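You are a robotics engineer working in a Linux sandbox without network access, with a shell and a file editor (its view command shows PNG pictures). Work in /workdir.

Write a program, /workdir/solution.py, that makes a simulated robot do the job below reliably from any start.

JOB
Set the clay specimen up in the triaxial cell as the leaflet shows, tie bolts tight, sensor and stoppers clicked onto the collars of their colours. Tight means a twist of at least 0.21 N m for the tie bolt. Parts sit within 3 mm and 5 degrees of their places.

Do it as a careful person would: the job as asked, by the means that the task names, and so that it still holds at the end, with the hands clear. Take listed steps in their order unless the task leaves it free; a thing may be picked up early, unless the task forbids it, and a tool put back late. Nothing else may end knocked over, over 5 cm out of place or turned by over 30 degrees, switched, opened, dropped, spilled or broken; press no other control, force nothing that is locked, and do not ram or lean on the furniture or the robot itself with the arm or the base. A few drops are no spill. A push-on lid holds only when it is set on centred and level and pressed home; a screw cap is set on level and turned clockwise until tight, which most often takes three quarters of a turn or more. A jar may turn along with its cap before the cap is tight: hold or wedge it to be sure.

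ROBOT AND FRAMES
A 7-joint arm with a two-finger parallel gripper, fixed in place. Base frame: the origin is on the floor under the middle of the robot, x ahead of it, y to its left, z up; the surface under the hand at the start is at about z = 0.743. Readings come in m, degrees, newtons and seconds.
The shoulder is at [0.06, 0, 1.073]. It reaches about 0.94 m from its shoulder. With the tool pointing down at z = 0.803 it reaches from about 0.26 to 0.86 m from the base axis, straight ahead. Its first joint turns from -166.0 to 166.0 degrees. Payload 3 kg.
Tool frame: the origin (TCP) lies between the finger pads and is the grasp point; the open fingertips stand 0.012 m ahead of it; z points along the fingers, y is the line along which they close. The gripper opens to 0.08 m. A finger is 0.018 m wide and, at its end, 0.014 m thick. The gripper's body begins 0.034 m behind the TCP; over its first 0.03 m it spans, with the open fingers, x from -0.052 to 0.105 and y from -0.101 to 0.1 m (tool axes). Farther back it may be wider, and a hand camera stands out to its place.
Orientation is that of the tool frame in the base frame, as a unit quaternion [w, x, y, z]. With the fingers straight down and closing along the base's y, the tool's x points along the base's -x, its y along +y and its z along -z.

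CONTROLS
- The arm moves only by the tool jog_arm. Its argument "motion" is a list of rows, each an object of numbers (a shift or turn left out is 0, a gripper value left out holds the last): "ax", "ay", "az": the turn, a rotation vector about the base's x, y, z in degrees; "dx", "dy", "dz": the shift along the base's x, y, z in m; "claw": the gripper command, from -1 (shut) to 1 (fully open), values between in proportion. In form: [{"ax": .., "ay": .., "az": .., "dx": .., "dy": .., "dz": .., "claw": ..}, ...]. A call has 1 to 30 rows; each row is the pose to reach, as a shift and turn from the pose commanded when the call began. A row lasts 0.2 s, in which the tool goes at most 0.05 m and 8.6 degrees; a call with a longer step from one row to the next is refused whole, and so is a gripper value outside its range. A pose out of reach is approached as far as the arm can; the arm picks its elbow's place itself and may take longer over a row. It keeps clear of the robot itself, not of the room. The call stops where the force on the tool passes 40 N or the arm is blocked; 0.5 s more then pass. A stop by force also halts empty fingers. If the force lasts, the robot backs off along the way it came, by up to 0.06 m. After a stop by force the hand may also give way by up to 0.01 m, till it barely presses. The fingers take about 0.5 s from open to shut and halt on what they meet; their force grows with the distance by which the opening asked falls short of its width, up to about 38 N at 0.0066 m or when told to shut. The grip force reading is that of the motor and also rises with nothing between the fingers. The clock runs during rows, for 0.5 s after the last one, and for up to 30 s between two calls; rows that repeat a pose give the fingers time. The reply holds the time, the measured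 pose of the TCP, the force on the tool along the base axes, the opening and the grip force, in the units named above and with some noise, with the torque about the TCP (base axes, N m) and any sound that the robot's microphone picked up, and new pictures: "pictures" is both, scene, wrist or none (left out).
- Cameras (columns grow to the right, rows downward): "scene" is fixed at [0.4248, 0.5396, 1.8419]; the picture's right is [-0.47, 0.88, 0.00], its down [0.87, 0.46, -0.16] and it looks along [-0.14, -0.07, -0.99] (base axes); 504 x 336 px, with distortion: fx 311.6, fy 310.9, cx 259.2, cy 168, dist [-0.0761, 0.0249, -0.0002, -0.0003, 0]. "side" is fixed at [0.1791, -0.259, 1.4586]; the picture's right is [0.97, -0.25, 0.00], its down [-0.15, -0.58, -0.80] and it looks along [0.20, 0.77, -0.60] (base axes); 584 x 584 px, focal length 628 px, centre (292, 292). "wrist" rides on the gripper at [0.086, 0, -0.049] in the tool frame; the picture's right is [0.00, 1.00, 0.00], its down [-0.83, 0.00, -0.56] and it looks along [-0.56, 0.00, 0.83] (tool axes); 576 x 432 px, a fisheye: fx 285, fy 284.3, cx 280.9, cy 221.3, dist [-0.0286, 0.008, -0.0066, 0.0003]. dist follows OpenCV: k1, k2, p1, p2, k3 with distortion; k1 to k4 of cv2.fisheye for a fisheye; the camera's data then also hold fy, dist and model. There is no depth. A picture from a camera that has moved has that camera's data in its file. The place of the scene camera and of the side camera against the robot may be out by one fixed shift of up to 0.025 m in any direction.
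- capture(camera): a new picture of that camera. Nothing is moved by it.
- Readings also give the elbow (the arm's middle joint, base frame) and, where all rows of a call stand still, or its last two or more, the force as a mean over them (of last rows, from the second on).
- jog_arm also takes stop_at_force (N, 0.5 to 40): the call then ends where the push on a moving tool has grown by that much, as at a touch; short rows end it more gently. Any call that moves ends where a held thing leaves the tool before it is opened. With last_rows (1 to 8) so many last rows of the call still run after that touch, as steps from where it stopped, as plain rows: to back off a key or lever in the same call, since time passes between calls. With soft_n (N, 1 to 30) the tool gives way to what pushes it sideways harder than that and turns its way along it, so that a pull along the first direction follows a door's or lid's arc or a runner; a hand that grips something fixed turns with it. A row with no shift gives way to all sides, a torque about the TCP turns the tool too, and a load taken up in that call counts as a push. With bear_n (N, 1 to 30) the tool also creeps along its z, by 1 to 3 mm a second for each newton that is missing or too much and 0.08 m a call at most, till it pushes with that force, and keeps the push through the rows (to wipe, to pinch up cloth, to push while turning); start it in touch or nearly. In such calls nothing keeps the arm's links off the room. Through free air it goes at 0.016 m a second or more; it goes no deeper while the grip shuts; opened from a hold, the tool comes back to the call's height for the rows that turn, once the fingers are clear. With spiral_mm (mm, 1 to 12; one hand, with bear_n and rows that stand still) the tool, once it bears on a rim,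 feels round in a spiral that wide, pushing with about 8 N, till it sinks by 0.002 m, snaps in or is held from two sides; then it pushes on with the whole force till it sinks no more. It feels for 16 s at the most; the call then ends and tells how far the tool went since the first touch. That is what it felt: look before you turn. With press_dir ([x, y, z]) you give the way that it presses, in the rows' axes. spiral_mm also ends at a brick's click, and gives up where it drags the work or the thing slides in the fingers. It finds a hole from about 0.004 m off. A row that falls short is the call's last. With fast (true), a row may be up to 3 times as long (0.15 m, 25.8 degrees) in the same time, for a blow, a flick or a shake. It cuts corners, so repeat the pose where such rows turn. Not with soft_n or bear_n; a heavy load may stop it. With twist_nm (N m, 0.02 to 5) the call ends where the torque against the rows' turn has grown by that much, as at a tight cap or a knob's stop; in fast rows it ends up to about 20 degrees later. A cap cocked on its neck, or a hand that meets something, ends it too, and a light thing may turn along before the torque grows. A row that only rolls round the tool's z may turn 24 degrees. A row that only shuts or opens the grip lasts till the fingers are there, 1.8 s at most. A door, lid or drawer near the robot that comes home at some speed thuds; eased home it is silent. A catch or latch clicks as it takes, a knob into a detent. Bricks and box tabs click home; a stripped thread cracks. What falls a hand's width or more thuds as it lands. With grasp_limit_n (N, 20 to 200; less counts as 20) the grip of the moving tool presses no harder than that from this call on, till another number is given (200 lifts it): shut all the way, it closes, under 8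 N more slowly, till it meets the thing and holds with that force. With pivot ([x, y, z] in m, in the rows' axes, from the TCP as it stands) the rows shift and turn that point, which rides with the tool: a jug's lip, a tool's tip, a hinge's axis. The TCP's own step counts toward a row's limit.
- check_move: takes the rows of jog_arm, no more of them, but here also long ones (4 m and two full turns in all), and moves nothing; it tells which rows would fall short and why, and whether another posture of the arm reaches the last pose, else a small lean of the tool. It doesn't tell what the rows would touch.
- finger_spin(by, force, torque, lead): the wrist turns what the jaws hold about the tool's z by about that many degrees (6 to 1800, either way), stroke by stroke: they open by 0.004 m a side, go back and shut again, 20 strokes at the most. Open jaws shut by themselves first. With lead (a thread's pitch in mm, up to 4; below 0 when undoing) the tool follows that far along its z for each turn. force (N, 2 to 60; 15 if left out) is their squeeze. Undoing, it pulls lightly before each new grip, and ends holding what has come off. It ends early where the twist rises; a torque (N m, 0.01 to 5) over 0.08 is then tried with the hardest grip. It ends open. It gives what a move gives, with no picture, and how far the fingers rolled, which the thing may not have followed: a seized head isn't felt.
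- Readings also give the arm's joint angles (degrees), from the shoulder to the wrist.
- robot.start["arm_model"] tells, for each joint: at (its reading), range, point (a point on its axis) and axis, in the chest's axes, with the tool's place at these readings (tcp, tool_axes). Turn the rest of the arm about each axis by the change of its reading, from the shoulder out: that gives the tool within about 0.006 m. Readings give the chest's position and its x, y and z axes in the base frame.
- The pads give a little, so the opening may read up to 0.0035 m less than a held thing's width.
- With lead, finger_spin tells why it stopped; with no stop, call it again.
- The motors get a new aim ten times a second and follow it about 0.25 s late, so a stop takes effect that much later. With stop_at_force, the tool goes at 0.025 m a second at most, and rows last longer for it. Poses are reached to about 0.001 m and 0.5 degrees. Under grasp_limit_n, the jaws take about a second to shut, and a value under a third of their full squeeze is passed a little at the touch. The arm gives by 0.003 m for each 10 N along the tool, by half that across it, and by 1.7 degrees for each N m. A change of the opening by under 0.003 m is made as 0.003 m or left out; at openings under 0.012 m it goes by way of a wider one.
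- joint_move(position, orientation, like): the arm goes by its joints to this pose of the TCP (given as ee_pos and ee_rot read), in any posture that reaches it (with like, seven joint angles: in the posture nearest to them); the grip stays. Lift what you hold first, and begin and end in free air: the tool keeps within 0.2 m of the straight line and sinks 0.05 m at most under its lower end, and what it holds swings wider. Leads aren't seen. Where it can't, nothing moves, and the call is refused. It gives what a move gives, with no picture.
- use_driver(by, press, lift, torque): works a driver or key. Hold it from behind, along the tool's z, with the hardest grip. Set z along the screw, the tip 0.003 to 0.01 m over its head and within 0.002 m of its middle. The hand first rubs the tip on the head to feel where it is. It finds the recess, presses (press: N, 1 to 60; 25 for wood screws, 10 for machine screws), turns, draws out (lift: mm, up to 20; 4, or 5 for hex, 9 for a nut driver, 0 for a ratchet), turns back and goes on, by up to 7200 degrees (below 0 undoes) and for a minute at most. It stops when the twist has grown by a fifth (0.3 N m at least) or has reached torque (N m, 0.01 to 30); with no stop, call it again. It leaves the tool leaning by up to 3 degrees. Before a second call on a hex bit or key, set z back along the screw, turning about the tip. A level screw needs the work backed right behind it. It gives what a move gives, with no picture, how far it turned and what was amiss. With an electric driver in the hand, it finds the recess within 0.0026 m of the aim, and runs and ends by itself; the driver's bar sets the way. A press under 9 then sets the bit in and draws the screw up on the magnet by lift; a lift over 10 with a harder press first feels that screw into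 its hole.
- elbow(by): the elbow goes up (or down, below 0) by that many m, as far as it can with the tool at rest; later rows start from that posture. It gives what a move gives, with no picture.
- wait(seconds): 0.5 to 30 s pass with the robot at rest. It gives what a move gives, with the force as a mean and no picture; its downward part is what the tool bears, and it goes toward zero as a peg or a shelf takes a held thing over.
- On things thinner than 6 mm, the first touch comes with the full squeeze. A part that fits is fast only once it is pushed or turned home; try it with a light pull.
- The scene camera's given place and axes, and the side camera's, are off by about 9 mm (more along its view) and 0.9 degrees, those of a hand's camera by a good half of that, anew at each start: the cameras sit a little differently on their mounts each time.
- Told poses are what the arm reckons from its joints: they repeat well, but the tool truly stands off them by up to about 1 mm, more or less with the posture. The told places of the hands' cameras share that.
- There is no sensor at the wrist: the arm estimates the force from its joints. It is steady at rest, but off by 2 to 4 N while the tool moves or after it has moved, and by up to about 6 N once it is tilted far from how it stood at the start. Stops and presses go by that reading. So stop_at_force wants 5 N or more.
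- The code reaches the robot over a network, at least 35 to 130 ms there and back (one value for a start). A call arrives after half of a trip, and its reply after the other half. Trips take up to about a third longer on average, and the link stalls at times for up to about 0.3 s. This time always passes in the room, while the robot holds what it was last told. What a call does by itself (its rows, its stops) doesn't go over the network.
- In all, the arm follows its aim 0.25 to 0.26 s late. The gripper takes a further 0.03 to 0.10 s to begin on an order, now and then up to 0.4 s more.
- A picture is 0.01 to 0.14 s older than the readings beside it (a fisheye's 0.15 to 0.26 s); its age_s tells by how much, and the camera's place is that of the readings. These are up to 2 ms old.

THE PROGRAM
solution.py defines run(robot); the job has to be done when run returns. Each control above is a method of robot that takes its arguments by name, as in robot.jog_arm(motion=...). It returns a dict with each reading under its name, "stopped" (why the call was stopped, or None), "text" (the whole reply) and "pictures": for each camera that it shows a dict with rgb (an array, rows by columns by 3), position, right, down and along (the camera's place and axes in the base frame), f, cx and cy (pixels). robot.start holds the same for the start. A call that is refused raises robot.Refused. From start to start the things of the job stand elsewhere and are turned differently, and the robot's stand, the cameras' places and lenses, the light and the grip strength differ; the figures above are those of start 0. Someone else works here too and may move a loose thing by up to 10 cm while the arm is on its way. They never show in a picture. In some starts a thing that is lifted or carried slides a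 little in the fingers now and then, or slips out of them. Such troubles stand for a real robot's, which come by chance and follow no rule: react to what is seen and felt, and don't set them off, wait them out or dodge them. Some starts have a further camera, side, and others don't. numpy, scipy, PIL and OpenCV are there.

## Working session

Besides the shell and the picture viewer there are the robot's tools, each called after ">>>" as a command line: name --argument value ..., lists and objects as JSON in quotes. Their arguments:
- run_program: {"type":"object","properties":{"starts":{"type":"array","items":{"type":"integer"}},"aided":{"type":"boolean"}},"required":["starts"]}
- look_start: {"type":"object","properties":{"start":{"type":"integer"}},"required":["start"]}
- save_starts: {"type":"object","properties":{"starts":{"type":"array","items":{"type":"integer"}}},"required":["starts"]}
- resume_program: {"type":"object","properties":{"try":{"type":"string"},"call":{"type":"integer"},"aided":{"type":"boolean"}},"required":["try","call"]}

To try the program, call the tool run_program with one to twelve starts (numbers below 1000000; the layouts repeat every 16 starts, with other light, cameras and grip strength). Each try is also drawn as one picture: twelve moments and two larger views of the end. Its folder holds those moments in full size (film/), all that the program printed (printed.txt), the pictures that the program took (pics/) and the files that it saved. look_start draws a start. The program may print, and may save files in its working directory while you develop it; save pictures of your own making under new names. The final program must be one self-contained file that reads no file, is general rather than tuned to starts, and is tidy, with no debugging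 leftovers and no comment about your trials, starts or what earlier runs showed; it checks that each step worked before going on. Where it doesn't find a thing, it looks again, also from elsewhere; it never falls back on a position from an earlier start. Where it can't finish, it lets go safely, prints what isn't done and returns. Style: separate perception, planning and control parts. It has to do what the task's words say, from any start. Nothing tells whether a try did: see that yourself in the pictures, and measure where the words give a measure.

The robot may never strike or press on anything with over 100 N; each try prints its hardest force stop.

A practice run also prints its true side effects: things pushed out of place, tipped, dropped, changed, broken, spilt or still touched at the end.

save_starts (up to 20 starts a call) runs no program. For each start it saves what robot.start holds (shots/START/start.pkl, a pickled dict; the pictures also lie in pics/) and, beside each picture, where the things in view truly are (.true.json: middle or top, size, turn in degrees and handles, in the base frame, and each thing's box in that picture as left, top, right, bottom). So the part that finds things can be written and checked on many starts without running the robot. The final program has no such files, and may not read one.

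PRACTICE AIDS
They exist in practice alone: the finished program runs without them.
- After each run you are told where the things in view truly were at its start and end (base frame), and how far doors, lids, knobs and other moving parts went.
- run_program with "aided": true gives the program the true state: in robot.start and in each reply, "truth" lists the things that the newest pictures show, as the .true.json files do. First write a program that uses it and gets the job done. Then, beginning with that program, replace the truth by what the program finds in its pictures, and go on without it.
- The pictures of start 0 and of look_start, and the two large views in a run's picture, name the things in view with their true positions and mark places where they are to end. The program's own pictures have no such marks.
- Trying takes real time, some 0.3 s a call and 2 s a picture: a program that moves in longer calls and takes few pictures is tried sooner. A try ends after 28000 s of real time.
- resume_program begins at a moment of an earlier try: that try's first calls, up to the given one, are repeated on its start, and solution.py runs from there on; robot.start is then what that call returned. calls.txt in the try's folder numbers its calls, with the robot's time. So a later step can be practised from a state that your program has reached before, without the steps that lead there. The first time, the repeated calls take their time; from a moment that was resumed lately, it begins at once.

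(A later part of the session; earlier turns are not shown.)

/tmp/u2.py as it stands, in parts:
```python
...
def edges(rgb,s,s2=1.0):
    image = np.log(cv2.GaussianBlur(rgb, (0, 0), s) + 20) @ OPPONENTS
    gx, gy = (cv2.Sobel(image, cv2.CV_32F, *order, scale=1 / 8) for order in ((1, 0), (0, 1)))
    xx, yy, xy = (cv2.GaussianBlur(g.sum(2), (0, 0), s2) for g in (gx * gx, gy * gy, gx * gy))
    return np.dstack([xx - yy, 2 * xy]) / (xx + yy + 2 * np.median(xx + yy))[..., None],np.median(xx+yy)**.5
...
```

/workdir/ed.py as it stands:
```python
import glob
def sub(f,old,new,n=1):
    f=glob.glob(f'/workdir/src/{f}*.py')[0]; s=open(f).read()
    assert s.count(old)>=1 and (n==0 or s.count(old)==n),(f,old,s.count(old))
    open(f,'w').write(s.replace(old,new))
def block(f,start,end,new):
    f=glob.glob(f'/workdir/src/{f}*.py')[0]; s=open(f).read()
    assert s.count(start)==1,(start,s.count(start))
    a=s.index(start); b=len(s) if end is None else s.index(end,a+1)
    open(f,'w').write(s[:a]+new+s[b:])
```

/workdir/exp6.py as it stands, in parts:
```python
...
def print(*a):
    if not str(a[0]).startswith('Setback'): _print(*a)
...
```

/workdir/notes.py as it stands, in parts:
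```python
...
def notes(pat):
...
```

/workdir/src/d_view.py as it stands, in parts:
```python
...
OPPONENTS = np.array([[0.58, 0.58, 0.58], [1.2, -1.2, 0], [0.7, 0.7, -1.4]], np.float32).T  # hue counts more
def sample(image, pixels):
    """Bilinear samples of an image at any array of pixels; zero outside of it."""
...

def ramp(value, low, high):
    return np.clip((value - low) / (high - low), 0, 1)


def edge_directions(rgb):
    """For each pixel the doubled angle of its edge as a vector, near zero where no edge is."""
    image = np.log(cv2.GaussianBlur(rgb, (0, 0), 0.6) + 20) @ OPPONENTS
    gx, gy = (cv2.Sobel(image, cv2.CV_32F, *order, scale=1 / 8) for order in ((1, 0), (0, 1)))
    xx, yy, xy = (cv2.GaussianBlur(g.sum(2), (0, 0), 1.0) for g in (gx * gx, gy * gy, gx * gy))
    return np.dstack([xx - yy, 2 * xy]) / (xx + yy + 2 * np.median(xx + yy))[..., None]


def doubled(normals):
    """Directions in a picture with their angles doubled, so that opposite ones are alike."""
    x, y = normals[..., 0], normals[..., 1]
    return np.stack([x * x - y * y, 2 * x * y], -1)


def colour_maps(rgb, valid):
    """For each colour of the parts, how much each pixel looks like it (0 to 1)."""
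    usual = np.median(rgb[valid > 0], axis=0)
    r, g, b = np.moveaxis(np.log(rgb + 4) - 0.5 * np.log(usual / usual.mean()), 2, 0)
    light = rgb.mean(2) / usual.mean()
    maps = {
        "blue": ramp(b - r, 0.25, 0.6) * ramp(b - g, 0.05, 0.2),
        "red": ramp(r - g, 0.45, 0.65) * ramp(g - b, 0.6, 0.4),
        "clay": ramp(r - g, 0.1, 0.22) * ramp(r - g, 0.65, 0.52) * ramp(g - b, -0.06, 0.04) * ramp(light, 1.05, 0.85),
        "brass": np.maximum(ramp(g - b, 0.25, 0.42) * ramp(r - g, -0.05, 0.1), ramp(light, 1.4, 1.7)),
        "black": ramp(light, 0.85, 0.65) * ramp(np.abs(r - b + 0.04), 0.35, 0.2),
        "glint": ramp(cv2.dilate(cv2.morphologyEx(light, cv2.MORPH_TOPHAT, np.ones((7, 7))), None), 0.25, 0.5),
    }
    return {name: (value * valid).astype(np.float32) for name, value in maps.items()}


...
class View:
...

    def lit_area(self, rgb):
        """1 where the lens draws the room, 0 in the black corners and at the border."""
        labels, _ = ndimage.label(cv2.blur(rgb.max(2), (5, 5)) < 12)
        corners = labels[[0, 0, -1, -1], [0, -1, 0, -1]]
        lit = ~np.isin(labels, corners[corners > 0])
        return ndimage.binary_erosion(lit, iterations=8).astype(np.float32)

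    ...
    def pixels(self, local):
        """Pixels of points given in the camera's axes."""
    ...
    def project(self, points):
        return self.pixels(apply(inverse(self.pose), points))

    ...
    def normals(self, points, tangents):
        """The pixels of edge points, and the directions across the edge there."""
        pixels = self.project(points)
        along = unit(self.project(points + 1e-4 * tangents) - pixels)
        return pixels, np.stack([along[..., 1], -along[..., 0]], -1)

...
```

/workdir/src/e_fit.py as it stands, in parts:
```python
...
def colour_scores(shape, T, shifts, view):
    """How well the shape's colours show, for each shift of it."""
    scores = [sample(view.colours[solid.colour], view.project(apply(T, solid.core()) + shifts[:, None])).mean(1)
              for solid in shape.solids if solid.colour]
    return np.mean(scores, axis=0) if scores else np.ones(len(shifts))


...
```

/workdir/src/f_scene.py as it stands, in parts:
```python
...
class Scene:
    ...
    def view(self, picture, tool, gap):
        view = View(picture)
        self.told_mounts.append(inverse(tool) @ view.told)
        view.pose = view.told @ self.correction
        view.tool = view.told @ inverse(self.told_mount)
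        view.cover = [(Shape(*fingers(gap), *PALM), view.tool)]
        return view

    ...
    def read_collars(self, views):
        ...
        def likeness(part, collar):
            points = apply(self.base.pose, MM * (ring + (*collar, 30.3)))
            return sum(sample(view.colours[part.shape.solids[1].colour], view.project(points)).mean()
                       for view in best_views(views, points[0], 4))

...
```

>>> run_program --starts '[107,108,109,110,111,112,113,114,115,116,117,118]'

```text
start 107: the program ran to its end; ended at 2333 s after 738 calls; force stops 0; side effects: none; picture: runs/046_start107/film.png
truly, at the start (base frame, m): porous disc middle [0.591, 0.361, 0.755], turned 28.0 degrees; clay specimen middle [0.241, 0.497, 0.768], turned 13.0 degrees; porous disc middle [0.626, 0.295, 0.755], turned 28.0 degrees; top platen middle [0.264, 0.623, 0.738], turned -159.0 degrees; cell wall middle [0.381, 0.687, 0.795], turned 26.0 degrees; cell head middle [0.22, 0.798, 0.751], turned -81.0 degrees; loading piston middle [0.455, 0.358, 0.775], turned -88.0 degrees; steel ball middle [0.659, 0.234, 0.762], turned 28.0 degrees; tie bolt middle [0.66, 0.37, 0.828], turned 28.0 degrees; tie bolt middle [0.688, 0.317, 0.828], turned 28.0 degrees; tie bolt middle [0.716, 0.265, 0.828], turned 28.0 degrees; blue stopper middle [0.401, 0.34, 0.741], turned 24.0 degrees; pressure sensor middle [0.535, 0.203, 0.741], turned 113.0 degrees; red stopper middle [0.533, 0.105, 0.741], turned 29.0 degrees; cell base middle [0.433, 0.504, 0.753], turned -60.0 degrees
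truly, at the end (base frame, m): porous disc middle [0.45, 0.514, 0.778], turned 45.0 degrees; clay specimen middle [0.45, 0.514, 0.819], turned 72.0 degrees; porous disc middle [0.45, 0.513, 0.86], turned -135.0 degrees; top platen middle [0.449, 0.514, 0.872], turned -68.0 degrees; cell wall middle [0.45, 0.514, 0.826], turned 56.0 degrees; cell head middle [0.442, 0.519, 0.908], turned 61.0 degrees; loading piston middle [0.451, 0.514, 0.924], turned -176.0 degrees; steel ball middle [0.452, 0.514, 0.975], turned 68.0 degrees; tie bolt middle [0.504, 0.546, 0.837], turned 59.0 degrees; tie bolt middle [0.397, 0.545, 0.837], turned -70.0 degrees; tie bolt middle [0.451, 0.452, 0.837], turned 102.0 degrees; blue stopper middle [0.337, 0.506, 0.781], turned -150.0 degrees; pressure sensor middle [0.363, 0.462, 0.788], turned -116.0 degrees; red stopper middle [0.388, 0.419, 0.781], turned -73.0 degrees; cell base middle [0.432, 0.503, 0.753], turned -59.0 degrees
The cell is set up.

start 108: the program ran to its end; ended at 2234 s after 831 calls; force stops 1, the hardest at 40 N; side effects: none; picture: runs/046_start108/film.png
truly, at the start (base frame, m): porous disc middle [0.367, 0.346, 0.771], turned 78.0 degrees; clay specimen middle [-0.1, 0.535, 0.784], turned -118.0 degrees; porous disc middle [0.44, 0.331, 0.771], turned 78.0 degrees; top platen middle [0.037, 0.712, 0.754], turned -117.0 degrees; cell wall middle [0.016, 0.57, 0.811], turned 64.0 degrees; cell head middle [-0.153, 0.701, 0.767], turned 85.0 degrees; loading piston middle [0.304, 0.493, 0.79], turned -42.0 degrees; steel ball middle [0.509, 0.316, 0.778], turned 78.0 degrees; tie bolt middle [0.405, 0.404, 0.844], turned 78.0 degrees; tie bolt middle [0.464, 0.392, 0.844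], turned 78.0 degrees; tie bolt middle [0.522, 0.38, 0.844], turned 78.0 degrees; blue stopper middle [0.26, 0.428, 0.757], turned -75.0 degrees; pressure sensor middle [0.43, 0.572, 0.757], turned 171.0 degrees; red stopper middle [0.061, 0.438, 0.757], turned 116.0 degrees; cell base middle [0.181, 0.542, 0.769], turned -32.0 degrees
truly, at the end (base frame, m): porous disc middle [0.193, 0.56, 0.794], turned -137.0 degrees; clay specimen middle [0.192, 0.56, 0.835], turned -15.0 degrees; porous disc middle [0.193, 0.56, 0.876], turned -93.0 degrees; top platen middle [0.192, 0.559, 0.887], turned 16.0 degrees; cell wall middle [0.193, 0.56, 0.842], turned 168.0 degrees; cell head middle [0.198, 0.568, 0.924], turned -32.0 degrees; loading piston middle [0.193, 0.56, 0.94], turned -17.0 degrees; steel ball middle [0.193, 0.56, 0.991], turned 140.0 degrees; tie bolt middle [0.226, 0.612, 0.853], turned 172.0 degrees; tie bolt middle [0.131, 0.562, 0.853], turned -140.0 degrees; tie bolt middle [0.222, 0.505, 0.853], turned -133.0 degrees; blue stopper middle [0.096, 0.5, 0.797], turned -95.0 degrees; pressure sensor middle [0.138, 0.473, 0.804], turned -77.0 degrees; red stopper middle [0.18, 0.447, 0.797], turned -67.0 degrees; cell base middle [0.181, 0.541, 0.769], turned -32.0 degrees
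Setback while trying to set the tie bolt 2 in: the tie bolt 2 slipped out of the fingers.
Setback while trying to set the tie bolt 3 in: the tie bolt 3 slipped out of the fingers.
The cell is set up.

start 109: the program ran to its end; ended at 3686 s after 1443 calls; force stops 0; side effects: none; picture: runs/046_start109/film.png
truly, at the start (base frame, m): porous disc middle [0.721, 0.114, 0.772], turned -11.0 degrees; clay specimen middle [0.403, 0.477, 0.784], turned -63.0 degrees; porous disc middle [0.707, 0.04, 0.772], turned -11.0 degrees; top platen middle [0.402, 0.568, 0.754], turned -79.0 degrees; cell wall middle [0.54, 0.507, 0.811], turned 36.0 degrees; cell head middle [0.52, 0.697, 0.767], turned -13.0 degrees; loading piston middle [0.691, 0.502, 0.791], turned -130.0 degrees; steel ball middle [0.695, -0.029, 0.779], turned -11.0 degrees; tie bolt middle [0.781, 0.078, 0.845], turned -11.0 degrees; tie bolt middle [0.77, 0.018, 0.845], turned -11.0 degrees; tie bolt middle [0.759, -0.04, 0.845], turned -11.0 degrees; blue stopper middle [0.577, 0.201, 0.757], turned -140.0 degrees; pressure sensor middle [0.533, 0.018, 0.757], turned -92.0 degrees; red stopper middle [0.571, -0.114, 0.757], turned 111.0 degrees
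truly, at the end (base frame, m): porous disc middle [0.62, 0.319, 0.795], turned 110.0 degrees; clay specimen middle [0.62, 0.316, 0.836], turned -177.0 degrees; porous disc middle [0.62, 0.316, 0.877], turned -169.0 degrees; top platen middle [0.62, 0.316, 0.888], turned -133.0 degrees; cell wall middle [0.62, 0.317, 0.842], turned 24.0 degrees; cell head middle [0.628, 0.32, 0.924], turned -70.0 degrees; loading piston middle [0.619, 0.317, 0.94], turned 54.0 degrees; steel ball middle [0.62, 0.317, 0.991], turned -162.0 degrees; tie bolt middle [0.682, 0.32, 0.853], turned 118.0 degrees; tie bolt middle [0.585, 0.368, 0.853], turned 68.0 degrees; tie bolt middle [0.592, 0.261, 0.853], turned -4.0 degrees; blue stopper middle [0.515, 0.359, 0.798], turned 112.0 degrees; pressure sensor middle [0.518, 0.31, 0.805], turned -143.0 degrees; red stopper middle [0.521, 0.26, 0.798], turned -101.0 degrees; cell base middle [0.598, 0.315, 0.769], turned -86.0 degrees
Setback while trying to set the tie bolt 2 in: the tie bolt 2 does not sit right.
Setback while trying to check the stack: it has been jolted off centre.
Setback while trying to set the upper porous disc in: the upper porous disc does not sit right.
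Setback while trying to set the top platen in: the top platen slipped out of the fingers.
The cell is set up.

start 110: the program ran to its end; ended at 1968 s after 720 calls; force stops 0; side effects: none; picture: runs/046_start110/film.png
truly, at the start (base frame, m): porous disc middle [0.564, 0.463, 0.765], turned 55.0 degrees; clay specimen middle [0.337, 0.396, 0.777], turned -66.0 degrees; porous disc middle [0.626, 0.42, 0.765], turned 55.0 degrees; top platen middle [0.167, 0.563, 0.747], turned -4.0 degrees; cell wall middle [0.207, 0.847, 0.804], turned 55.0 degrees; cell head middle [0.076, 0.738, 0.76], turned 127.0 degrees; loading piston middle [0.284, 0.775, 0.784], turned 138.0 degrees; steel ball middle [0.683, 0.38, 0.772], turned 55.0 degrees; tie bolt middle [0.622, 0.502, 0.837], turned 55.0 degrees; tie bolt middle [0.671, 0.468, 0.837], turned 55.0 degrees; tie bolt middle [0.72, 0.434, 0.837], turned 55.0 degrees; blue stopper middle [0.358, 0.317, 0.75], turned 103.0 degrees; pressure sensor middle [0.534, 0.331, 0.75], turned 15.0 degrees; red stopper middle [0.448, 0.259, 0.75], turned 55.0 degrees
truly, at the end (base frame, m): porous disc middle [0.379, 0.599, 0.788], turned -111.0 degrees; clay specimen middle [0.379, 0.599, 0.829], turned 6.0 degrees; porous disc middle [0.379, 0.599, 0.87], turned -110.0 degrees; top platen middle [0.378, 0.598, 0.881], turned -69.0 degrees; cell wall middle [0.379, 0.599, 0.835], turned -116.0 degrees; cell head middle [0.369, 0.602, 0.917], turned 70.0 degrees; loading piston middle [0.379, 0.599, 0.936], turned -74.0 degrees; steel ball middle [0.379, 0.601, 0.986], turned 108.0 degrees; tie bolt middle [0.426, 0.638, 0.846], turned -154.0 degrees; tie bolt middle [0.321, 0.62,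 0.846], turned 119.0 degrees; tie bolt middle [0.389, 0.538, 0.846], turned 73.0 degrees; blue stopper middle [0.268, 0.572, 0.79], turned -126.0 degrees; pressure sensor middle [0.3, 0.534, 0.797], turned -96.0 degrees; red stopper middle [0.332, 0.495, 0.79], turned -65.0 degrees; cell base middle [0.362, 0.585, 0.762], turned -50.0 degrees
The cell is set up.

start 111: the program ran to its end; ended at 1892 s after 721 calls; force stops 0; side effects: none; picture: runs/046_start111/film.png
truly, at the start (base frame, m): porous disc middle [0.534, 0.404, 0.755], turned 34.0 degrees; clay specimen middle [0.286, 0.407, 0.768], turned 177.0 degrees; porous disc middle [0.576, 0.342, 0.755], turned 34.0 degrees; top platen middle [0.225, 0.669, 0.738], turned -170.0 degrees; cell wall middle [0.301, 0.815, 0.795], turned -146.0 degrees; cell head middle [0.118, 0.768, 0.751], turned -57.0 degrees; loading piston middle [0.778, 0.286, 0.775], turned 81.0 degrees; steel ball middle [0.615, 0.284, 0.763], turned 34.0 degrees; tie bolt middle [0.602, 0.419, 0.828], turned 34.0 degrees; tie bolt middle [0.636, 0.369, 0.828], turned 34.0 degrees; tie bolt middle [0.669, 0.32, 0.828], turned 34.0 degrees; blue stopper middle [0.443, 0.303, 0.741], turned 14.0 degrees; pressure sensor middle [0.339, 0.355, 0.741], turned 81.0 degrees; red stopper middle [0.439, 0.211, 0.741], turned 159.0 degrees; parts holder middle [0.605, 0.349, 0.753], turned -56.0 degrees
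truly, at the end (base frame, m): porous disc middle [0.42, 0.548, 0.778], turned 172.0 degrees; clay specimen middle [0.421, 0.549, 0.819], turned -87.0 degrees; porous disc middle [0.421, 0.549, 0.861], turned 66.0 degrees; top platen middle [0.421, 0.548, 0.872], turned -75.0 degrees; cell wall middle [0.421, 0.548, 0.826], turned -34.0 degrees; cell head middle [0.428, 0.553, 0.908], turned -55.0 degrees; loading piston middle [0.42, 0.547, 0.924], turned -124.0 degrees; steel ball middle [0.421, 0.548, 0.975], turned 59.0 degrees; tie bolt middle [0.471, 0.583, 0.837], turned 19.0 degrees; tie bolt middle [0.364, 0.573, 0.837], turned -81.0 degrees; tie bolt middle [0.426, 0.486, 0.837], turned 125.0 degrees; blue stopper middle [0.308, 0.529, 0.781], turned -130.0 degrees; pressure sensor middle [0.337, 0.488, 0.788], turned -99.0 degrees; red stopper middle [0.366, 0.448, 0.781], turned -70.0 degrees; cell base middle [0.403, 0.535, 0.753], turned -55.0 degrees
The cell is set up.

start 112: the program ran to its end; ended at 2034 s after 738 calls; force stops 0; side effects: none; picture: runs/046_start112/film.png
truly, at the start (base frame, m): porous disc middle [0.556, 0.432, 0.768], turned 51.0 degrees; clay specimen middle [0.083, 0.642, 0.781], turned 117.0 degrees; porous disc middle [0.614, 0.384, 0.768], turned 51.0 degrees; top platen middle [0.005, 0.747, 0.751], turned 106.0 degrees; cell wall middle [0.208, 0.68, 0.808], turned -30.0 degrees; cell head middle [0.118, 0.816, 0.764], turned -39.0 degrees; loading piston middle [0.384, 0.214, 0.787], turned 72.0 degrees; steel ball middle [0.669, 0.34, 0.775], turned 51.0 degrees; tie bolt middle [0.617, 0.466, 0.841], turned 51.0 degrees; tie bolt middle [0.664, 0.428, 0.841], turned 51.0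 degrees; tie bolt middle [0.71, 0.39, 0.841], turned 51.0 degrees; blue stopper middle [0.226, 0.442, 0.754], turned -19.0 degrees; pressure sensor middle [0.316, 0.36, 0.754], turned -45.0 degrees; red stopper middle [0.157, 0.548, 0.754], turned 16.0 degrees; cell base middle [0.35, 0.548, 0.766], turned -50.0 degrees; leaflet middle [0.422, 0.809, 0.875], turned -48.0 degrees
truly, at the end (base frame, m): porous disc middle [0.367, 0.562, 0.791], turned -171.0 degrees; clay specimen middle [0.366, 0.562, 0.832], turned -39.0 degrees; porous disc middle [0.366, 0.562, 0.873], turned -95.0 degrees; top platen middle [0.366, 0.561, 0.884], turned -78.0 degrees; cell wall middle [0.367, 0.561, 0.839], turned 116.0 degrees; cell head middle [0.374, 0.567, 0.921], turned -50.0 degrees; loading piston middle [0.367, 0.561, 0.937], turned -84.0 degrees; steel ball middle [0.368, 0.562, 0.988], turned -160.0 degrees; tie bolt middle [0.414, 0.601, 0.85], turned -74.0 degrees; tie bolt middle [0.308, 0.583, 0.849], turned -89.0 degrees; tie bolt middle [0.377, 0.5, 0.849], turned 93.0 degrees; blue stopper middle [0.256, 0.534, 0.794], turned -125.0 degrees; pressure sensor middle [0.288, 0.496, 0.801], turned -106.0 degrees; red stopper middle [0.32, 0.457, 0.794], turned -66.0 degrees; cell base middle [0.35, 0.547, 0.766], turned -50.0 degrees
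Setback while trying to set the clay specimen in: the cell wall had left its place.
The cell is set up.

start 113: the program ran to its end; ended at 2064 s after 797 calls; force stops 0; side effects: none; picture: runs/046_start113/film.png
truly, at the start (base frame, m): porous disc middle [0.746, -0.217, 0.757], turned -11.0 degrees; clay specimen middle [0.599, 0.224, 0.77], turned 172.0 degrees; porous disc middle [0.732, -0.29, 0.757], turned -11.0 degrees; top platen middle [0.844, 0.339, 0.74], turned -160.0 degrees; cell wall middle [0.784, 0.209, 0.797], turned 156.0 degrees; cell head middle [0.64, 0.355, 0.753], turned 91.0 degrees; loading piston middle [0.513, -0.183, 0.777], turned 55.0 degrees; steel ball middle [0.718, -0.359, 0.764], turned -11.0 degrees; tie bolt middle [0.805, -0.254, 0.83], turned -11.0 degrees; tie bolt middle [0.794, -0.313, 0.83], turned -11.0 degrees; tie bolt middle [0.782, -0.372, 0.83], turned -11.0 degrees; blue stopper middle [0.54, -0.006, 0.743], turned 63.0 degrees; pressure sensor middle [0.496, -0.266, 0.743], turned 0.0 degrees; red stopper middle [0.661, -0.172, 0.743], turned 151.0 degrees
truly, at the end (base frame, m): porous disc middle [0.735, 0.023, 0.78], turned 24.0 degrees; clay specimen middle [0.736, 0.021, 0.821], turned -166.0 degrees; porous disc middle [0.735, 0.021, 0.862], turned -158.0 degrees; top platen middle [0.736, 0.023, 0.874], turned 55.0 degrees; cell wall middle [0.734, 0.023, 0.828], turned 56.0 degrees; cell head middle [0.729, 0.015, 0.91], turned 143.0 degrees; loading piston middle [0.735, 0.022, 0.926], turned 18.0 degrees; steel ball middle [0.735, 0.022, 0.977], turned -173.0 degrees; tie bolt middle [0.796, 0.015, 0.839], turned 108.0 degrees; tie bolt middle [0.711,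 0.08, 0.839], turned 16.0 degrees; tie bolt middle [0.697, -0.027, 0.839], turned 58.0 degrees; blue stopper middle [0.64, 0.085, 0.783], turned 143.0 degrees; pressure sensor middle [0.633, 0.036, 0.79], turned -162.0 degrees; red stopper middle [0.627, -0.014, 0.783], turned -123.0 degrees; cell base middle [0.713, 0.025, 0.755], turned -97.0 degrees
Setback while trying to set the top platen in: the top platen slipped out of the fingers.
Setback while trying to set the cell wall in: the cell wall had left its place.
The cell is set up.

start 114: the program ran to its end; ended at 2027 s after 772 calls; force stops 0; side effects: none; picture: runs/046_start114/film.png
truly, at the start (base frame, m): porous disc middle [0.672, 0.273, 0.756], turned 8.0 degrees; clay specimen middle [0.394, 0.783, 0.769], turned -136.0 degrees; porous disc middle [0.682, 0.199, 0.756], turned 8.0 degrees; top platen middle [0.375, 0.533, 0.739], turned -113.0 degrees; cell wall middle [0.46, 0.64, 0.796], turned -129.0 degrees; cell head middle [0.255, 0.734, 0.752], turned 23.0 degrees; loading piston middle [0.723, 0.062, 0.786], turned 116.0 degrees; steel ball middle [0.691, 0.129, 0.764], turned 8.0 degrees; tie bolt middle [0.74, 0.257, 0.829], turned 8.0 degrees; tie bolt middle [0.748, 0.197, 0.829], turned 8.0 degrees; tie bolt middle [0.756, 0.138, 0.829], turned 8.0 degrees; blue stopper middle [0.478, 0.31, 0.742], turned -85.0 degrees; pressure sensor middle [0.536, 0.346, 0.742], turned -151.0 degrees; red stopper middle [0.534, 0.188, 0.742], turned 43.0 degrees; cell base middle [0.56, 0.49, 0.754], turned -57.0 degrees; parts holder middle [0.711, 0.192, 0.754], turned -82.0 degrees
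truly, at the end (base frame, m): porous disc middle [0.579, 0.502, 0.779], turned 19.0 degrees; clay specimen middle [0.577, 0.5, 0.82], turned -163.0 degrees; porous disc middle [0.578, 0.502, 0.862], turned -132.0 degrees; top platen middle [0.578, 0.501, 0.873], turned -167.0 degrees; cell wall middle [0.578, 0.502, 0.827], turned -3.0 degrees; cell head middle [0.57, 0.506, 0.909], turned 64.0 degrees; loading piston middle [0.578, 0.502, 0.925], turned -91.0 degrees; steel ball middle [0.579, 0.502, 0.976], turned 9.0 degrees; tie bolt middle [0.63, 0.536, 0.838], turned 114.0 degrees; tie bolt middle [0.523, 0.53, 0.838], turned -73.0 degrees; tie bolt middle [0.581, 0.44, 0.838], turned 98.0 degrees; blue stopper middle [0.465, 0.488, 0.782], turned -127.0 degrees; pressure sensor middle [0.492, 0.446, 0.789], turned -128.0 degrees; red stopper middle [0.52, 0.404, 0.782], turned -72.0 degrees; cell base middle [0.56, 0.49, 0.754], turned -57.0 degrees
The cell is set up.

start 115: the program ran to its end; ended at 2267 s after 711 calls; force stops 0; side effects: none; picture: runs/046_start115/film.png
truly, at the start (base frame, m): porous disc middle [0.565, 0.464, 0.771], turned 40.0 degrees; clay specimen middle [0.274, 0.433, 0.783], turned 114.0 degrees; porous disc middle [0.613, 0.407, 0.771], turned 40.0 degrees; top platen middle [0.203, 0.649, 0.753], turned -148.0 degrees; cell wall middle [0.265, 0.731, 0.81], turned -135.0 degrees; cell head middle [0.114, 0.84, 0.766], turned -143.0 degrees; loading piston middle [0.428, 0.413, 0.79], turned 75.0 degrees; steel ball middle [0.658, 0.353, 0.778], turned 40.0 degrees; tie bolt middle [0.631, 0.487, 0.844], turned 40.0 degrees; tie bolt middle [0.67, 0.441, 0.844], turned 40.0 degrees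; tie bolt middle [0.708, 0.395, 0.844], turned 40.0 degrees; blue stopper middle [0.455, 0.342, 0.756], turned 55.0 degrees; pressure sensor middle [0.362, 0.311, 0.756], turned 167.0 degrees; red stopper middle [0.481, 0.204, 0.756], turned 83.0 degrees; parts holder middle [0.641, 0.417, 0.768], turned -50.0 degrees
truly, at the end (base frame, m): porous disc middle [0.378, 0.583, 0.794], turned -1.0 degrees; clay specimen middle [0.378, 0.585, 0.835], turned -98.0 degrees; porous disc middle [0.377, 0.584, 0.876], turned -106.0 degrees; top platen middle [0.377, 0.584, 0.887], turned 1.0 degrees; cell wall middle [0.377, 0.583, 0.841], turned -17.0 degrees; cell head middle [0.379, 0.574, 0.923], turned -166.0 degrees; loading piston middle [0.377, 0.584, 0.94], turned -31.0 degrees; steel ball middle [0.378, 0.585, 0.99], turned 100.0 degrees; tie bolt middle [0.422, 0.626, 0.852], turned 91.0 degrees; tie bolt middle [0.318, 0.601, 0.852], turned -85.0 degrees; tie bolt middle [0.392, 0.523, 0.852], turned 124.0 degrees; blue stopper middle [0.269, 0.55, 0.797], turned -107.0 degrees; pressure sensor middle [0.303, 0.513, 0.804], turned -92.0 degrees; red stopper middle [0.338, 0.477, 0.797], turned -61.0 degrees; cell base middle [0.362, 0.569, 0.768], turned -46.0 degrees
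The cell is set up.

start 116: the program ran to its end; ended at 2368 s after 768 calls; force stops 0; side effects: none; picture: runs/046_start116/film.png
truly, at the start (base frame, m): porous disc middle [0.591, 0.495, 0.765], turned 46.0 degrees; clay specimen middle [0.194, 0.739, 0.777], turned 139.0 degrees; porous disc middle [0.645, 0.443, 0.765], turned 46.0 degrees; top platen middle [0.379, 0.42, 0.747], turned 32.0 degrees; cell wall middle [0.311, 0.786, 0.804], turned 59.0 degrees; cell head middle [0.027, 0.827, 0.76], turned 133.0 degrees; loading piston middle [0.473, 0.471, 0.784], turned -1.0 degrees; steel ball middle [0.696, 0.395, 0.772], turned 46.0 degrees; tie bolt middle [0.654, 0.525, 0.838], turned 46.0 degrees; tie bolt middle [0.698, 0.483, 0.838], turned 46.0 degrees; tie bolt middle [0.741, 0.442, 0.838], turned 46.0 degrees; blue stopper middle [0.476, 0.539, 0.75], turned 114.0 degrees; pressure sensor middle [0.462, 0.33, 0.75], turned 118.0 degrees; red stopper middle [0.326, 0.503, 0.75], turned 0.0 degrees
truly, at the end (base frame, m): porous disc middle [0.411, 0.658, 0.788], turned 104.0 degrees; clay specimen middle [0.412, 0.657, 0.829], turned 95.0 degrees; porous disc middle [0.411, 0.657, 0.87], turned -103.0 degrees; top platen middle [0.412, 0.658, 0.881], turned 107.0 degrees; cell wall middle [0.411, 0.658, 0.835], turned 91.0 degrees; cell head middle [0.402, 0.659, 0.917], turned 75.0 degrees; loading piston middle [0.411, 0.657, 0.933], turned -75.0 degrees; steel ball middle [0.411, 0.657, 0.984], turned -167.0 degrees; tie bolt middle [0.455, 0.701, 0.846], turned 34.0 degrees; tie bolt middle [0.351, 0.673, 0.846], turned 104.0 degrees; tie bolt middle [0.428, 0.597, 0.846], turned 93.0 degrees; blue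 stopper middle [0.304, 0.62, 0.791], turned -105.0 degrees; pressure sensor middle [0.34, 0.585, 0.798], turned -90.0 degrees; red stopper middle [0.375, 0.549, 0.791], turned -60.0 degrees; cell base middle [0.396, 0.642, 0.762], turned -45.0 degrees
Setback while trying to set the top platen in: the top platen slipped out of the fingers.
Setback while trying to set the top platen in: the top platen slipped out of the fingers.
The cell is set up.

start 117: the program did not end by itself; ended at 144 s after 54 calls; force stops 0; side effects: none; picture: runs/046_start117/film.png
truly, at the start (base frame, m): porous disc middle [0.45, 0.587, 0.763], turned 60.0 degrees; clay specimen middle [-0.117, 0.62, 0.775], turned -64.0 degrees; porous disc middle [0.515, 0.55, 0.763], turned 60.0 degrees; top platen middle [0.007, 0.563, 0.745], turned 133.0 degrees; cell wall middle [0.117, 0.748, 0.802], turned 145.0 degrees; cell head middle [-0.046, 0.772, 0.758], turned -50.0 degrees; loading piston middle [0.253, 0.366, 0.782], turned 62.0 degrees; steel ball middle [0.576, 0.515, 0.77], turned 60.0 degrees; tie bolt middle [0.504, 0.631, 0.836], turned 60.0 degrees; tie bolt middle [0.556, 0.601, 0.836], turned 60.0 degrees; tie bolt middle [0.608, 0.572, 0.836], turned 60.0 degrees; blue stopper middle [0.47, 0.344, 0.748], turned 55.0 degrees; pressure sensor middle [0.182, 0.475, 0.748], turned -158.0 degrees; red stopper middle [0.405, 0.484, 0.748], turned -100.0 degrees; cell base middle [0.222, 0.626, 0.76], turned -32.0 degrees; parts holder middle [0.538, 0.569, 0.76], turned -30.0 degrees
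truly, at the end (base frame, m): porous disc middle [0.45, 0.587, 0.763], turned 60.0 degrees; clay specimen middle [-0.117, 0.62, 0.775], turned -64.0 degrees; porous disc middle [0.515, 0.55, 0.763], turned 60.0 degrees; top platen middle [0.007, 0.563, 0.745], turned 133.0 degrees; cell wall middle [0.117, 0.748, 0.802], turned 145.0 degrees; cell head middle [-0.046, 0.772, 0.758], turned -50.0 degrees; loading piston middle [0.253, 0.366, 0.782], turned 62.0 degrees; steel ball middle [0.576, 0.515, 0.77], turned 60.0 degrees; tie bolt middle [0.504, 0.631, 0.836], turned 60.0 degrees; tie bolt middle [0.556, 0.601, 0.836], turned 60.0 degrees; tie bolt middle [0.608, 0.572, 0.836], turned 60.0 degrees; blue stopper middle [0.47, 0.344, 0.748], turned 55.0 degrees; pressure sensor middle [0.182, 0.475, 0.748], turned -158.0 degrees; red stopper middle [0.405, 0.484, 0.748], turned -100.0 degrees; parts holder middle [0.538, 0.569, 0.76], turned -30.0 degrees; cell base middle [0.222, 0.626, 0.76], turned -32.0 degrees

start 118: the program ran to its end; ended at 2332 s after 723 calls; force stops 0; side effects: none; picture: runs/046_start118/film.png
truly, at the start (base frame, m): porous disc middle [0.506, -0.443, 0.774], turned -33.0 degrees; clay specimen middle [0.412, -0.317, 0.787], turned 30.0 degrees; porous disc middle [0.465, -0.506, 0.774], turned -33.0 degrees; top platen middle [0.743, 0.106, 0.757], turned -164.0 degrees; cell wall middle [0.925, 0.02, 0.814], turned 49.0 degrees; cell head middle [0.72, -0.064, 0.77], turned -92.0 degrees; loading piston middle [0.38, -0.382, 0.793], turned -47.0 degrees; steel ball middle [0.426, -0.565, 0.781], turned -33.0 degrees; tie bolt middle [0.546, -0.5, 0.847], turned -33.0 degrees; tie bolt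 middle [0.513, -0.55, 0.847], turned -33.0 degrees; tie bolt middle [0.481, -0.6, 0.847], turned -33.0 degrees; blue stopper middle [0.576, -0.351, 0.76], turned -49.0 degrees; pressure sensor middle [0.438, -0.196, 0.76], turned 24.0 degrees; red stopper middle [0.49, -0.132, 0.76], turned 19.0 degrees; cell base middle [0.621, -0.238, 0.772], turned -122.0 degrees
truly, at the end (base frame, m): porous disc middle [0.639, -0.25, 0.797], turned 147.0 degrees; clay specimen middle [0.639, -0.25, 0.838], turned 147.0 degrees; porous disc middle [0.639, -0.25, 0.879], turned 147.0 degrees; top platen middle [0.639, -0.249, 0.89], turned -91.0 degrees; cell wall middle [0.64, -0.25, 0.845], turned 166.0 degrees; cell head middle [0.648, -0.255, 0.927], turned -122.0 degrees; loading piston middle [0.64, -0.25, 0.943], turned -64.0 degrees; steel ball middle [0.64, -0.251, 0.994], turned -23.0 degrees; tie bolt middle [0.691, -0.283, 0.856], turned -171.0 degrees; tie bolt middle [0.642, -0.188, 0.856], turned 176.0 degrees; tie bolt middle [0.584, -0.278, 0.856], turned 7.0 degrees; blue stopper middle [0.58, -0.153, 0.8], turned 98.0 degrees; pressure sensor middle [0.553, -0.195, 0.807], turned 178.0 degrees; red stopper middle [0.526, -0.237, 0.8], turned -140.0 degrees; cell base middle [0.621, -0.238, 0.772], turned -123.0 degrees
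The cell is set up.
```

```bash
cd /workdir; ls -la runs/046_start117 runs/046_start117/pics | head -80; cat runs/046_start117/printed.txt; tail -5 runs/046_start117/calls.txt | cut -c1-300; free -m; ulimit -a | head -20
```

```text
runs/046_start117:
total 1532
drwxr-xr-x   4 agent agent    4096 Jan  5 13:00 .
drwxr-xr-x 146 agent agent    4096 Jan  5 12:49 ..
-rw-r--r--   1 agent agent    1064 Jan  1  1970 calls.txt
drwxr-xr-x   2 agent agent    4096 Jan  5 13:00 film
-rw-r--r--   1 agent agent 1421421 Jan  1  1970 film.png
drwxr-xr-x   2 agent agent    4096 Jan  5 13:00 pics
-rw-r--r--   1 agent agent       0 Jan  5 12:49 printed.txt
-rw-r--r--   1 agent agent  119483 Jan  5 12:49 solution.py

runs/046_start117/pics:
total 10856
drwxr-xr-x 2 agent agent   4096 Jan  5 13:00 .
drwxr-xr-x 4 agent agent   4096 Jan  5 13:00 ..
-rw-r--r-- 1 agent agent    276 Jan  1  1970 000_scene.json
-rw-r--r-- 1 agent agent 256225 Jan  1  1970 000_scene.png
-rw-r--r-- 1 agent agent    200 Jan  1  1970 000_side.json
-rw-r--r-- 1 agent agent 447655 Jan  1  1970 000_side.png
-rw-r--r-- 1 agent agent    271 Jan  1  1970 000_wrist.json
-rw-r--r-- 1 agent agent 409785 Jan  1  1970 000_wrist.png
-rw-r--r-- 1 agent agent    276 Jan  1  1970 001_scene.json
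-rw-r--r-- 1 agent agent 256125 Jan  1  1970 001_scene.png
-rw-r--r-- 1 agent agent    273 Jan  1  1970 004_wrist.json
-rw-r--r-- 1 agent agent 400546 Jan  1  1970 004_wrist.png
-rw-r--r-- 1 agent agent    277 Jan  1  1970 007_wrist.json
-rw-r--r-- 1 agent agent 405930 Jan  1  1970 007_wrist.png
-rw-r--r-- 1 agent agent    278 Jan  1  1970 009_wrist.json
-rw-r--r-- 1 agent agent 416871 Jan  1  1970 009_wrist.png
-rw-r--r-- 1 agent agent    276 Jan  1  1970 013_wrist.json
-rw-r--r-- 1 agent agent 407749 Jan  1  1970 013_wrist.png
-rw-r--r-- 1 agent agent    276 Jan  1  1970 015_wrist.json
-rw-r--r-- 1 agent agent 399315 Jan  1  1970 015_wrist.png
-rw-r--r-- 1 agent agent    273 Jan  1  1970 018_wrist.json
-rw-r--r-- 1 agent agent 397456 Jan  1  1970 018_wrist.png
-rw-r--r-- 1 agent agent    274 Jan  1  1970 021_wrist.json
-rw-r--r-- 1 agent agent 392045 Jan  1  1970 021_wrist.png
-rw-r--r-- 1 agent agent    274 Jan  1  1970 023_wrist.json
-rw-r--r-- 1 agent agent 411402 Jan  1  1970 023_wrist.png
-rw-r--r-- 1 agent agent    273 Jan  1  1970 028_wrist.json
-rw-r--r-- 1 agent agent 397352 Jan  1  1970 028_wrist.png
-rw-r--r-- 1 agent agent    278 Jan  1  1970 031_wrist.json
-rw-r--r-- 1 agent agent 397528 Jan  1  1970 031_wrist.png
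-rw-r--r-- 1 agent agent    272 Jan  1  1970 033_wrist.json
-rw-r--r-- 1 agent agent 396877 Jan  1  1970 033_wrist.png
-rw-r--r-- 1 agent agent    274 Jan  1  1970 036_wrist.json
-rw-r--r-- 1 agent agent 394086 Jan  1  1970 036_wrist.png
-rw-r--r-- 1 agent agent    274 Jan  1  1970 040_wrist.json
-rw-r--r-- 1 agent agent 397391 Jan  1  1970 040_wrist.png
-rw-r--r-- 1 agent agent    275 Jan  1  1970 043_wrist.json
-rw-r--r-- 1 agent agent 402010 Jan  1  1970 043_wrist.png
-rw-r--r-- 1 agent agent    274 Jan  1  1970 045_wrist.json
-rw-r--r-- 1 agent agent 397799 Jan  1  1970 045_wrist.png
-rw-r--r-- 1 agent agent    272 Jan  1  1970 048_wrist.json
-rw-r--r-- 1 agent agent 399295 Jan  1  1970 048_wrist.png
-rw-r--r-- 1 agent agent    277 Jan  1  1970 052_wrist.json
-rw-r--r-- 1 agent agent 391973 Jan  1  1970 052_wrist.png
-rw-r--r-- 1 agent agent    275 Jan  1  1970 054_wrist.json
-rw-r--r-- 1 agent agent 402161 Jan  1  1970 054_wrist.png
-rw-r--r-- 1 agent agent    274 Jan  1  1970 057_wrist.json
-rw-r--r-- 1 agent agent 395903 Jan  1  1970 057_wrist.png
-rw-r--r-- 1 agent agent    275 Jan  1  1970 059_wrist.json
-rw-r--r-- 1 agent agent 394768 Jan  1  1970 059_wrist.png
-rw-r--r-- 1 agent agent    278 Jan  1  1970 062_wrist.json
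-rw-r--r-- 1 agent agent 388660 Jan  1  1970 062_wrist.png
-rw-r--r-- 1 agent agent    273 Jan  1  1970 064_wrist.json
-rw-r--r-- 1 agent agent 393125 Jan  1  1970 064_wrist.png
-rw-r--r-- 1 agent agent    271 Jan  1  1970 066_wrist.json
-rw-r--r-- 1 agent agent 389265 Jan  1  1970 066_wrist.png
-rw-r--r-- 1 agent agent    274 Jan  1  1970 069_wrist.json
-rw-r--r-- 1 agent agent 387360 Jan  1  1970 069_wrist.png
50 137.3 s jog_arm
51 139.7 s joint_move
52 140.7 s jog_arm
53 143.1 s joint_move
54 144.0 s jog_arm
               total        used        free      shared  buff/cache   available
Mem:            3984         351        3661          13         191        3633
Swap:              0           0           0
real-time non-blocking time  (microseconds, -R) unlimited
core file size              (blocks, -c) 0
data seg size               (kbytes, -d) unlimited
scheduling priority                 (-e) 0
file size                   (blocks, -f) unlimited
pending signals                     (-i) 15873
max locked memory           (kbytes, -l) 8192
max memory size             (kbytes, -m) unlimited
open files                          (-n) 20000
pipe size                (512 bytes, -p) 8
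POSIX message queues         (bytes, -q) 819200
real-time priority                  (-r) 0
stack size                  (kbytes, -s) 8192
cpu time                   (seconds, -t) unlimited
max user processes                  (-u) 15873
virtual memory              (kbytes, -v) unlimited
file locks                          (-x) unlimited
```

```bash
cd /workdir && cat replay.py; grep -n "sample(\|\.rgb\|\.valid\|\.edges\b\|\.hues\|\.colours" src/*.py | grep -v "solid\|body.edges\|self.edges = edges\|in self.edges"; grep -n "cache" src/*.py; ls -d runs/*/log.pkl | tail -20
```

```text
# exec this; replay(dir, upto) -> job ; VIEWS = [(call, view)], NOTES
import sys; sys.path.insert(0,'/workdir')
from dv import *
import time,traceback
exec(compile(''.join(open(f).read() for f in sorted(glob.glob('/workdir/src/*.py'))),'/workdir/solution.py','exec'))
np.set_printoptions(suppress=True,linewidth=200,precision=3)
class End(BaseException): pass
class Fake:
    class Refused(Exception): pass
    def __init__(s,L,upto): s.L=[l for l in L if l[0]!='note']; s.start=s.L[0][2]; s.n=0; s.upto=upto
    def __getattr__(s,name):
        def call(**kw):
            if s.n+1>=len(s.L) or s.n>=s.upto: raise End
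            if s.L[s.n+1][0]!=name or ('pictures' in kw)!=('pictures' in s.L[s.n+1][1]): print('diverged at',s.n+1); raise End
            s.n+=1; r=s.L[s.n][2]
            if isinstance(r,str): raise s.Refused(r)
            return r
        return call
NOTES=[]; VIEWS=[]
def note(*a): NOTES.append(a)
def mkview(scene,r):
    q=r['ee_rot']; v=scene.view(r['pictures']['wrist'],pose(r['ee_pos'],Rotation.from_quat(q[1:]+q[:1]).as_matrix()),r['finger_gap']); v.raw=r['pictures']['wrist']['rgb']; v.truth=r.get('truth'); return v
def replay(d,upto=10**9):
    f=Fake(load(d),upto); job=Job(f); look=job.look; VIEWS.clear(); NOTES.clear()
    def l():
        v=look(); v.raw=job.arm.reply['pictures']['wrist']['rgb']; v.call=f.n; VIEWS.append(v); return v
    job.look=l
    try: job.do()
    except End: pass
    except Exception: traceback.print_exc()
    return job
def crop(v,P,items,scale=4,half=(35,30),hidden=()):
    u=v.project(np.asarray(P)).astype(int); u=np.clip(u,0,[575,431])
    im=draw(v,v.raw,items,scale=scale,box='all',hidden=hidden)[::-1,::-1]; w,h=half[0]*scale,half[1]*scale
    return np.pad(im,((h,h),(w,w),(0,0)))[u[1]*scale:u[1]*scale+2*h,u[0]*scale:u[0]*scale+2*w][::-1,::-1]
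src/d_view.py:9:def sample(image, pixels):
src/d_view.py:77:        self.rgb = cv2.GaussianBlur(rgb, (0, 0), 0.7)
src/d_view.py:78:        self.valid = self.lit_area(rgb)
src/d_view.py:79:        self.edges = edge_directions(self.rgb) * self.valid[..., None]
src/d_view.py:80:        self.colours = colour_maps(self.rgb, self.valid)
src/d_view.py:81:        self.hues = np.log(cv2.GaussianBlur(self.rgb, (0, 0), 1.5) + 4) @ OPPONENTS[:, 1:]
src/d_view.py:120:        inside = sample(self.valid, self.project(points)) > 0.99
src/d_view.py:137:        profile = np.mean([sample(self.rgb, across + t * along[:, None]) for t in (-1.5, 0, 1.5)], axis=0)
src/e_fit.py:45:    found = sample(view.edges, view.project(points + shifts[:, None]))
src/e_fit.py:89:    ring, middle = (sample(view.colours["blue"], view.project(places[:, None] + radius * spokes)).mean(1)
src/e_fit.py:156:        changes = sample(view.hues, view.project(left)) - sample(view.hues, view.project(right))
src/e_fit.py:180:        shown = [sample(view.colours[coloured[0].colour], view.project(places[:, None] + probes[:8])).mean(1)
src/e_fit.py:216:        support += np.sqrt(ramp((sample(cv2.blur(view.edges, (7, 7)), pixels) * doubled(normals)).sum(2).mean(1), 0, 1))
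src/b_solids.py:193:    @functools.cached_property
src/b_solids.py:197:    @functools.cached_property
src/b_solids.py:201:    @functools.cached_property
src/g_plan.py:100:@functools.cache
src/g_plan.py:264:        @functools.cache
runs/029_start68/log.pkl
runs/029_start69/log.pkl
runs/029_start70/log.pkl
runs/029_start71/log.pkl
runs/029_start72/log.pkl
runs/030_start60/log.pkl
runs/030_start73/log.pkl
runs/030_start74/log.pkl
runs/030_start75/log.pkl
runs/030_start76/log.pkl
runs/030_start77/log.pkl
runs/030_start78/log.pkl
runs/030_start79/log.pkl
runs/033_start79/log.pkl
runs/037_start104/log.pkl
runs/037_start97/log.pkl
runs/037_start99/log.pkl
runs/043_start104/log.pkl
runs/044_start104/log.pkl
runs/045_start104/log.pkl
```

```bash
cd /workdir && grep -c "class Layer" src/d_view.py; python3 - <<'E'
from ed import *
block('d_',"def sample(image, pixels):","def ramp(",'''class Layer:
    """An image, kept in whole numbers because many are held at once."""

    def __init__(self, image, kind=np.int16):
        self.step = np.float32(max(np.abs(image).max(), 1.0) / np.iinfo(kind).max)
        self.counts = np.round(image / self.step).astype(kind)

    def blurred(self, size):
        return Layer(cv2.blur(self.step * self.counts, (size, size)))

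    def at(self, pixels):
        """Bilinear samples at any array of pixels; zero outside of the image."""
        flat, channels, width = np.asarray(pixels, np.float32).reshape(-1, 2), self.counts.shape[2:], 1024
        padded = np.vstack([flat, np.zeros((width - len(flat) % width, 2), np.float32)])
        values = cv2.remap(self.counts, padded.reshape(-1, width, 2), None, cv2.INTER_LINEAR)
        return self.step * values.reshape((-1,) + channels)[:len(flat)].reshape(pixels.shape[:-1] + channels)


''')
block('d_',"        self.rgb = cv2.GaussianBlur(rgb","    def lit_area",'''        valid, rgb = self.lit_area(rgb), cv2.GaussianBlur(rgb, (0, 0), 0.7)
        self.rgb, self.valid = Layer(rgb), Layer(valid, np.uint8)
        self.edges = Layer(edge_directions(rgb) * valid[..., None])
        self.colours = {name: Layer(likeness, np.uint8) for name, likeness in colour_maps(rgb, valid).items()}
        self.hues = Layer(np.log(cv2.GaussianBlur(rgb, (0, 0), 1.5) + 4) @ OPPONENTS[:, 1:])

''')
sub('d_',"    return {name: (value * valid).astype(np.float32) for name, value in maps.items()}","    return {name: likeness * valid for name, likeness in maps.items()}")
sub('d_',"sample(self.valid, self.project(points))","self.valid.at(self.project(points))")
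sub('d_',"sample(self.rgb, across + t * along[:, None])","self.rgb.at(across + t * along[:, None])")
sub('e_',"sample(view.colours[solid.colour], view.project(","view.colours[solid.colour].at(view.project(")
sub('e_',"""    found = sample(view.edges, view.project(points + shifts[:, None]))
    return np.tensordot(found, weights[:, None] * doubled(view.normals(points, tangents)[1])), weights.sum()
""","""    wanted = weights[:, None] * doubled(view.normals(points, tangents)[1])
    batches = np.array_split(shifts, 1 + len(shifts) * len(points) // 50000)
    found = [np.tensordot(view.edges.at(view.project(points + batch[:, None])), wanted) for batch in batches]
    return np.concatenate(found), weights.sum()
""")
sub('e_','sample(view.colours["blue"], view.project(','view.colours["blue"].at(view.project(')
sub('e_',"sample(view.hues, view.project(left)) - sample(view.hues, view.project(right))","view.hues.at(view.project(left)) - view.hues.at(view.project(right))")
sub('e_',"sample(view.colours[coloured[0].colour], view.project(","view.colours[coloured[0].colour].at(view.project(")
sub('e_',"sample(cv2.blur(view.edges, (7, 7)), pixels)","view.edges.blurred(7).at(pixels)")
sub('f_',"sample(view.colours[part.shape.solids[1].colour], view.project(points))","view.colours[part.shape.solids[1].colour].at(view.project(points))")
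E
grep -n "sample(" src/*.py; python3 /tmp/m1.py > /tmp/m1_new.txt;  grep "search\|cal\|max\|seat\|confirm lower" /tmp/m1_new.txt
```

```text
0
20 cal cell base [373.9 582.4 736.8] 0.77 40 78 179
20 confirm lower porous disc [580.7 481.4 758.8] 0.922 41 57 192
29 search cell head [109.7 819.3 736.8] 0.861 60 61 211
29 search clay specimen [156.2 563.7 736.8] 0.936 60 61 211
29 search top platen [110.3 619.  736.8] 0.88 60 61 211
39 search loading piston [260.5 466.5 736.8] 0.671 81 81 223
47 search blue stopper [496.9 235.4 747.7] 0.644 101 101 244
47 search pressure sensor [367.  288.  747.7] 0.751 101 101 244
47 search red stopper [375.9 436.1 747.7] 0.653 101 101 244
47 search cell wall [233.2 683.1 736.8] 0.526 101 101 244
57 cal cell base [373.7 583.1 737.5] 0.824 25 29 226
62 confirm lower porous disc [580.4 482.4 759.5] 0.952 5 27 226
64 confirm lower porous disc [580.1 482.7 759.4] 0.904 10 32 226
86 seat lower porous disc [374.4 583.3 781.7]  26 29 226
max 290 257.848529149
```

```bash
cd /workdir && cat notes.py | head -20; cat > /tmp/p1.py <<'E'
import sys; sys.path.insert(0,'/workdir')
from notes import *
import numpy as np
for pat in ('028*','029*','030*','037*','045*'):
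  for name,N in (notes(pat).items() if isinstance(notes(pat),dict) else notes(pat)):
    out=[]
    for x in N:
        n=x[1] if not isinstance(x[0],str) else x
        if n[1]=='loading piston':
            if n[0]=='down': out.append('d%.1f'%n[3][0][2])
            if n[0]=='press': out.append('%.1f/%dN'%(n[3][0],n[3][1][2]))
            if n[0]=='seat': out.append('seat %s'%n[3][1])
    print(name[-12:],' '.join(out))
E
timeout 500 python3 /tmp/p1.py
```

```text
# notes(runpattern) -> {dir: [(call, time, note)]} cached without pictures
import glob,os,pickle
def notes(pat):
    out={}
    os.makedirs('/tmp/N',exist_ok=True)
    for d in sorted(glob.glob('/workdir/runs/'+pat)):
        c='/tmp/N/'+os.path.basename(d)
        if not os.path.exists(c):
            if not os.path.exists(d+'/log.pkl'): continue
            L=[]; n=-1; t=0
            with open(d+'/log.pkl','rb') as f:
                while True:
                    try: k,kw,r=pickle.load(f)
                    except EOFError: break
                    if k=='note': L.append((n,t,r))
                    else:
                        n+=1
                        if isinstance(r,dict): t=r['time_s']
            pickle.dump(L,open(c,'wb'))
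        out[os.path.basename(d)]=pickle.load(open(c,'rb'))Traceback (most recent call last):
  File "/tmp/p1.py", line 9, in <module>
    if n[1]=='loading piston':
       ~^^^
TypeError: 'float' object is not subscriptable
```

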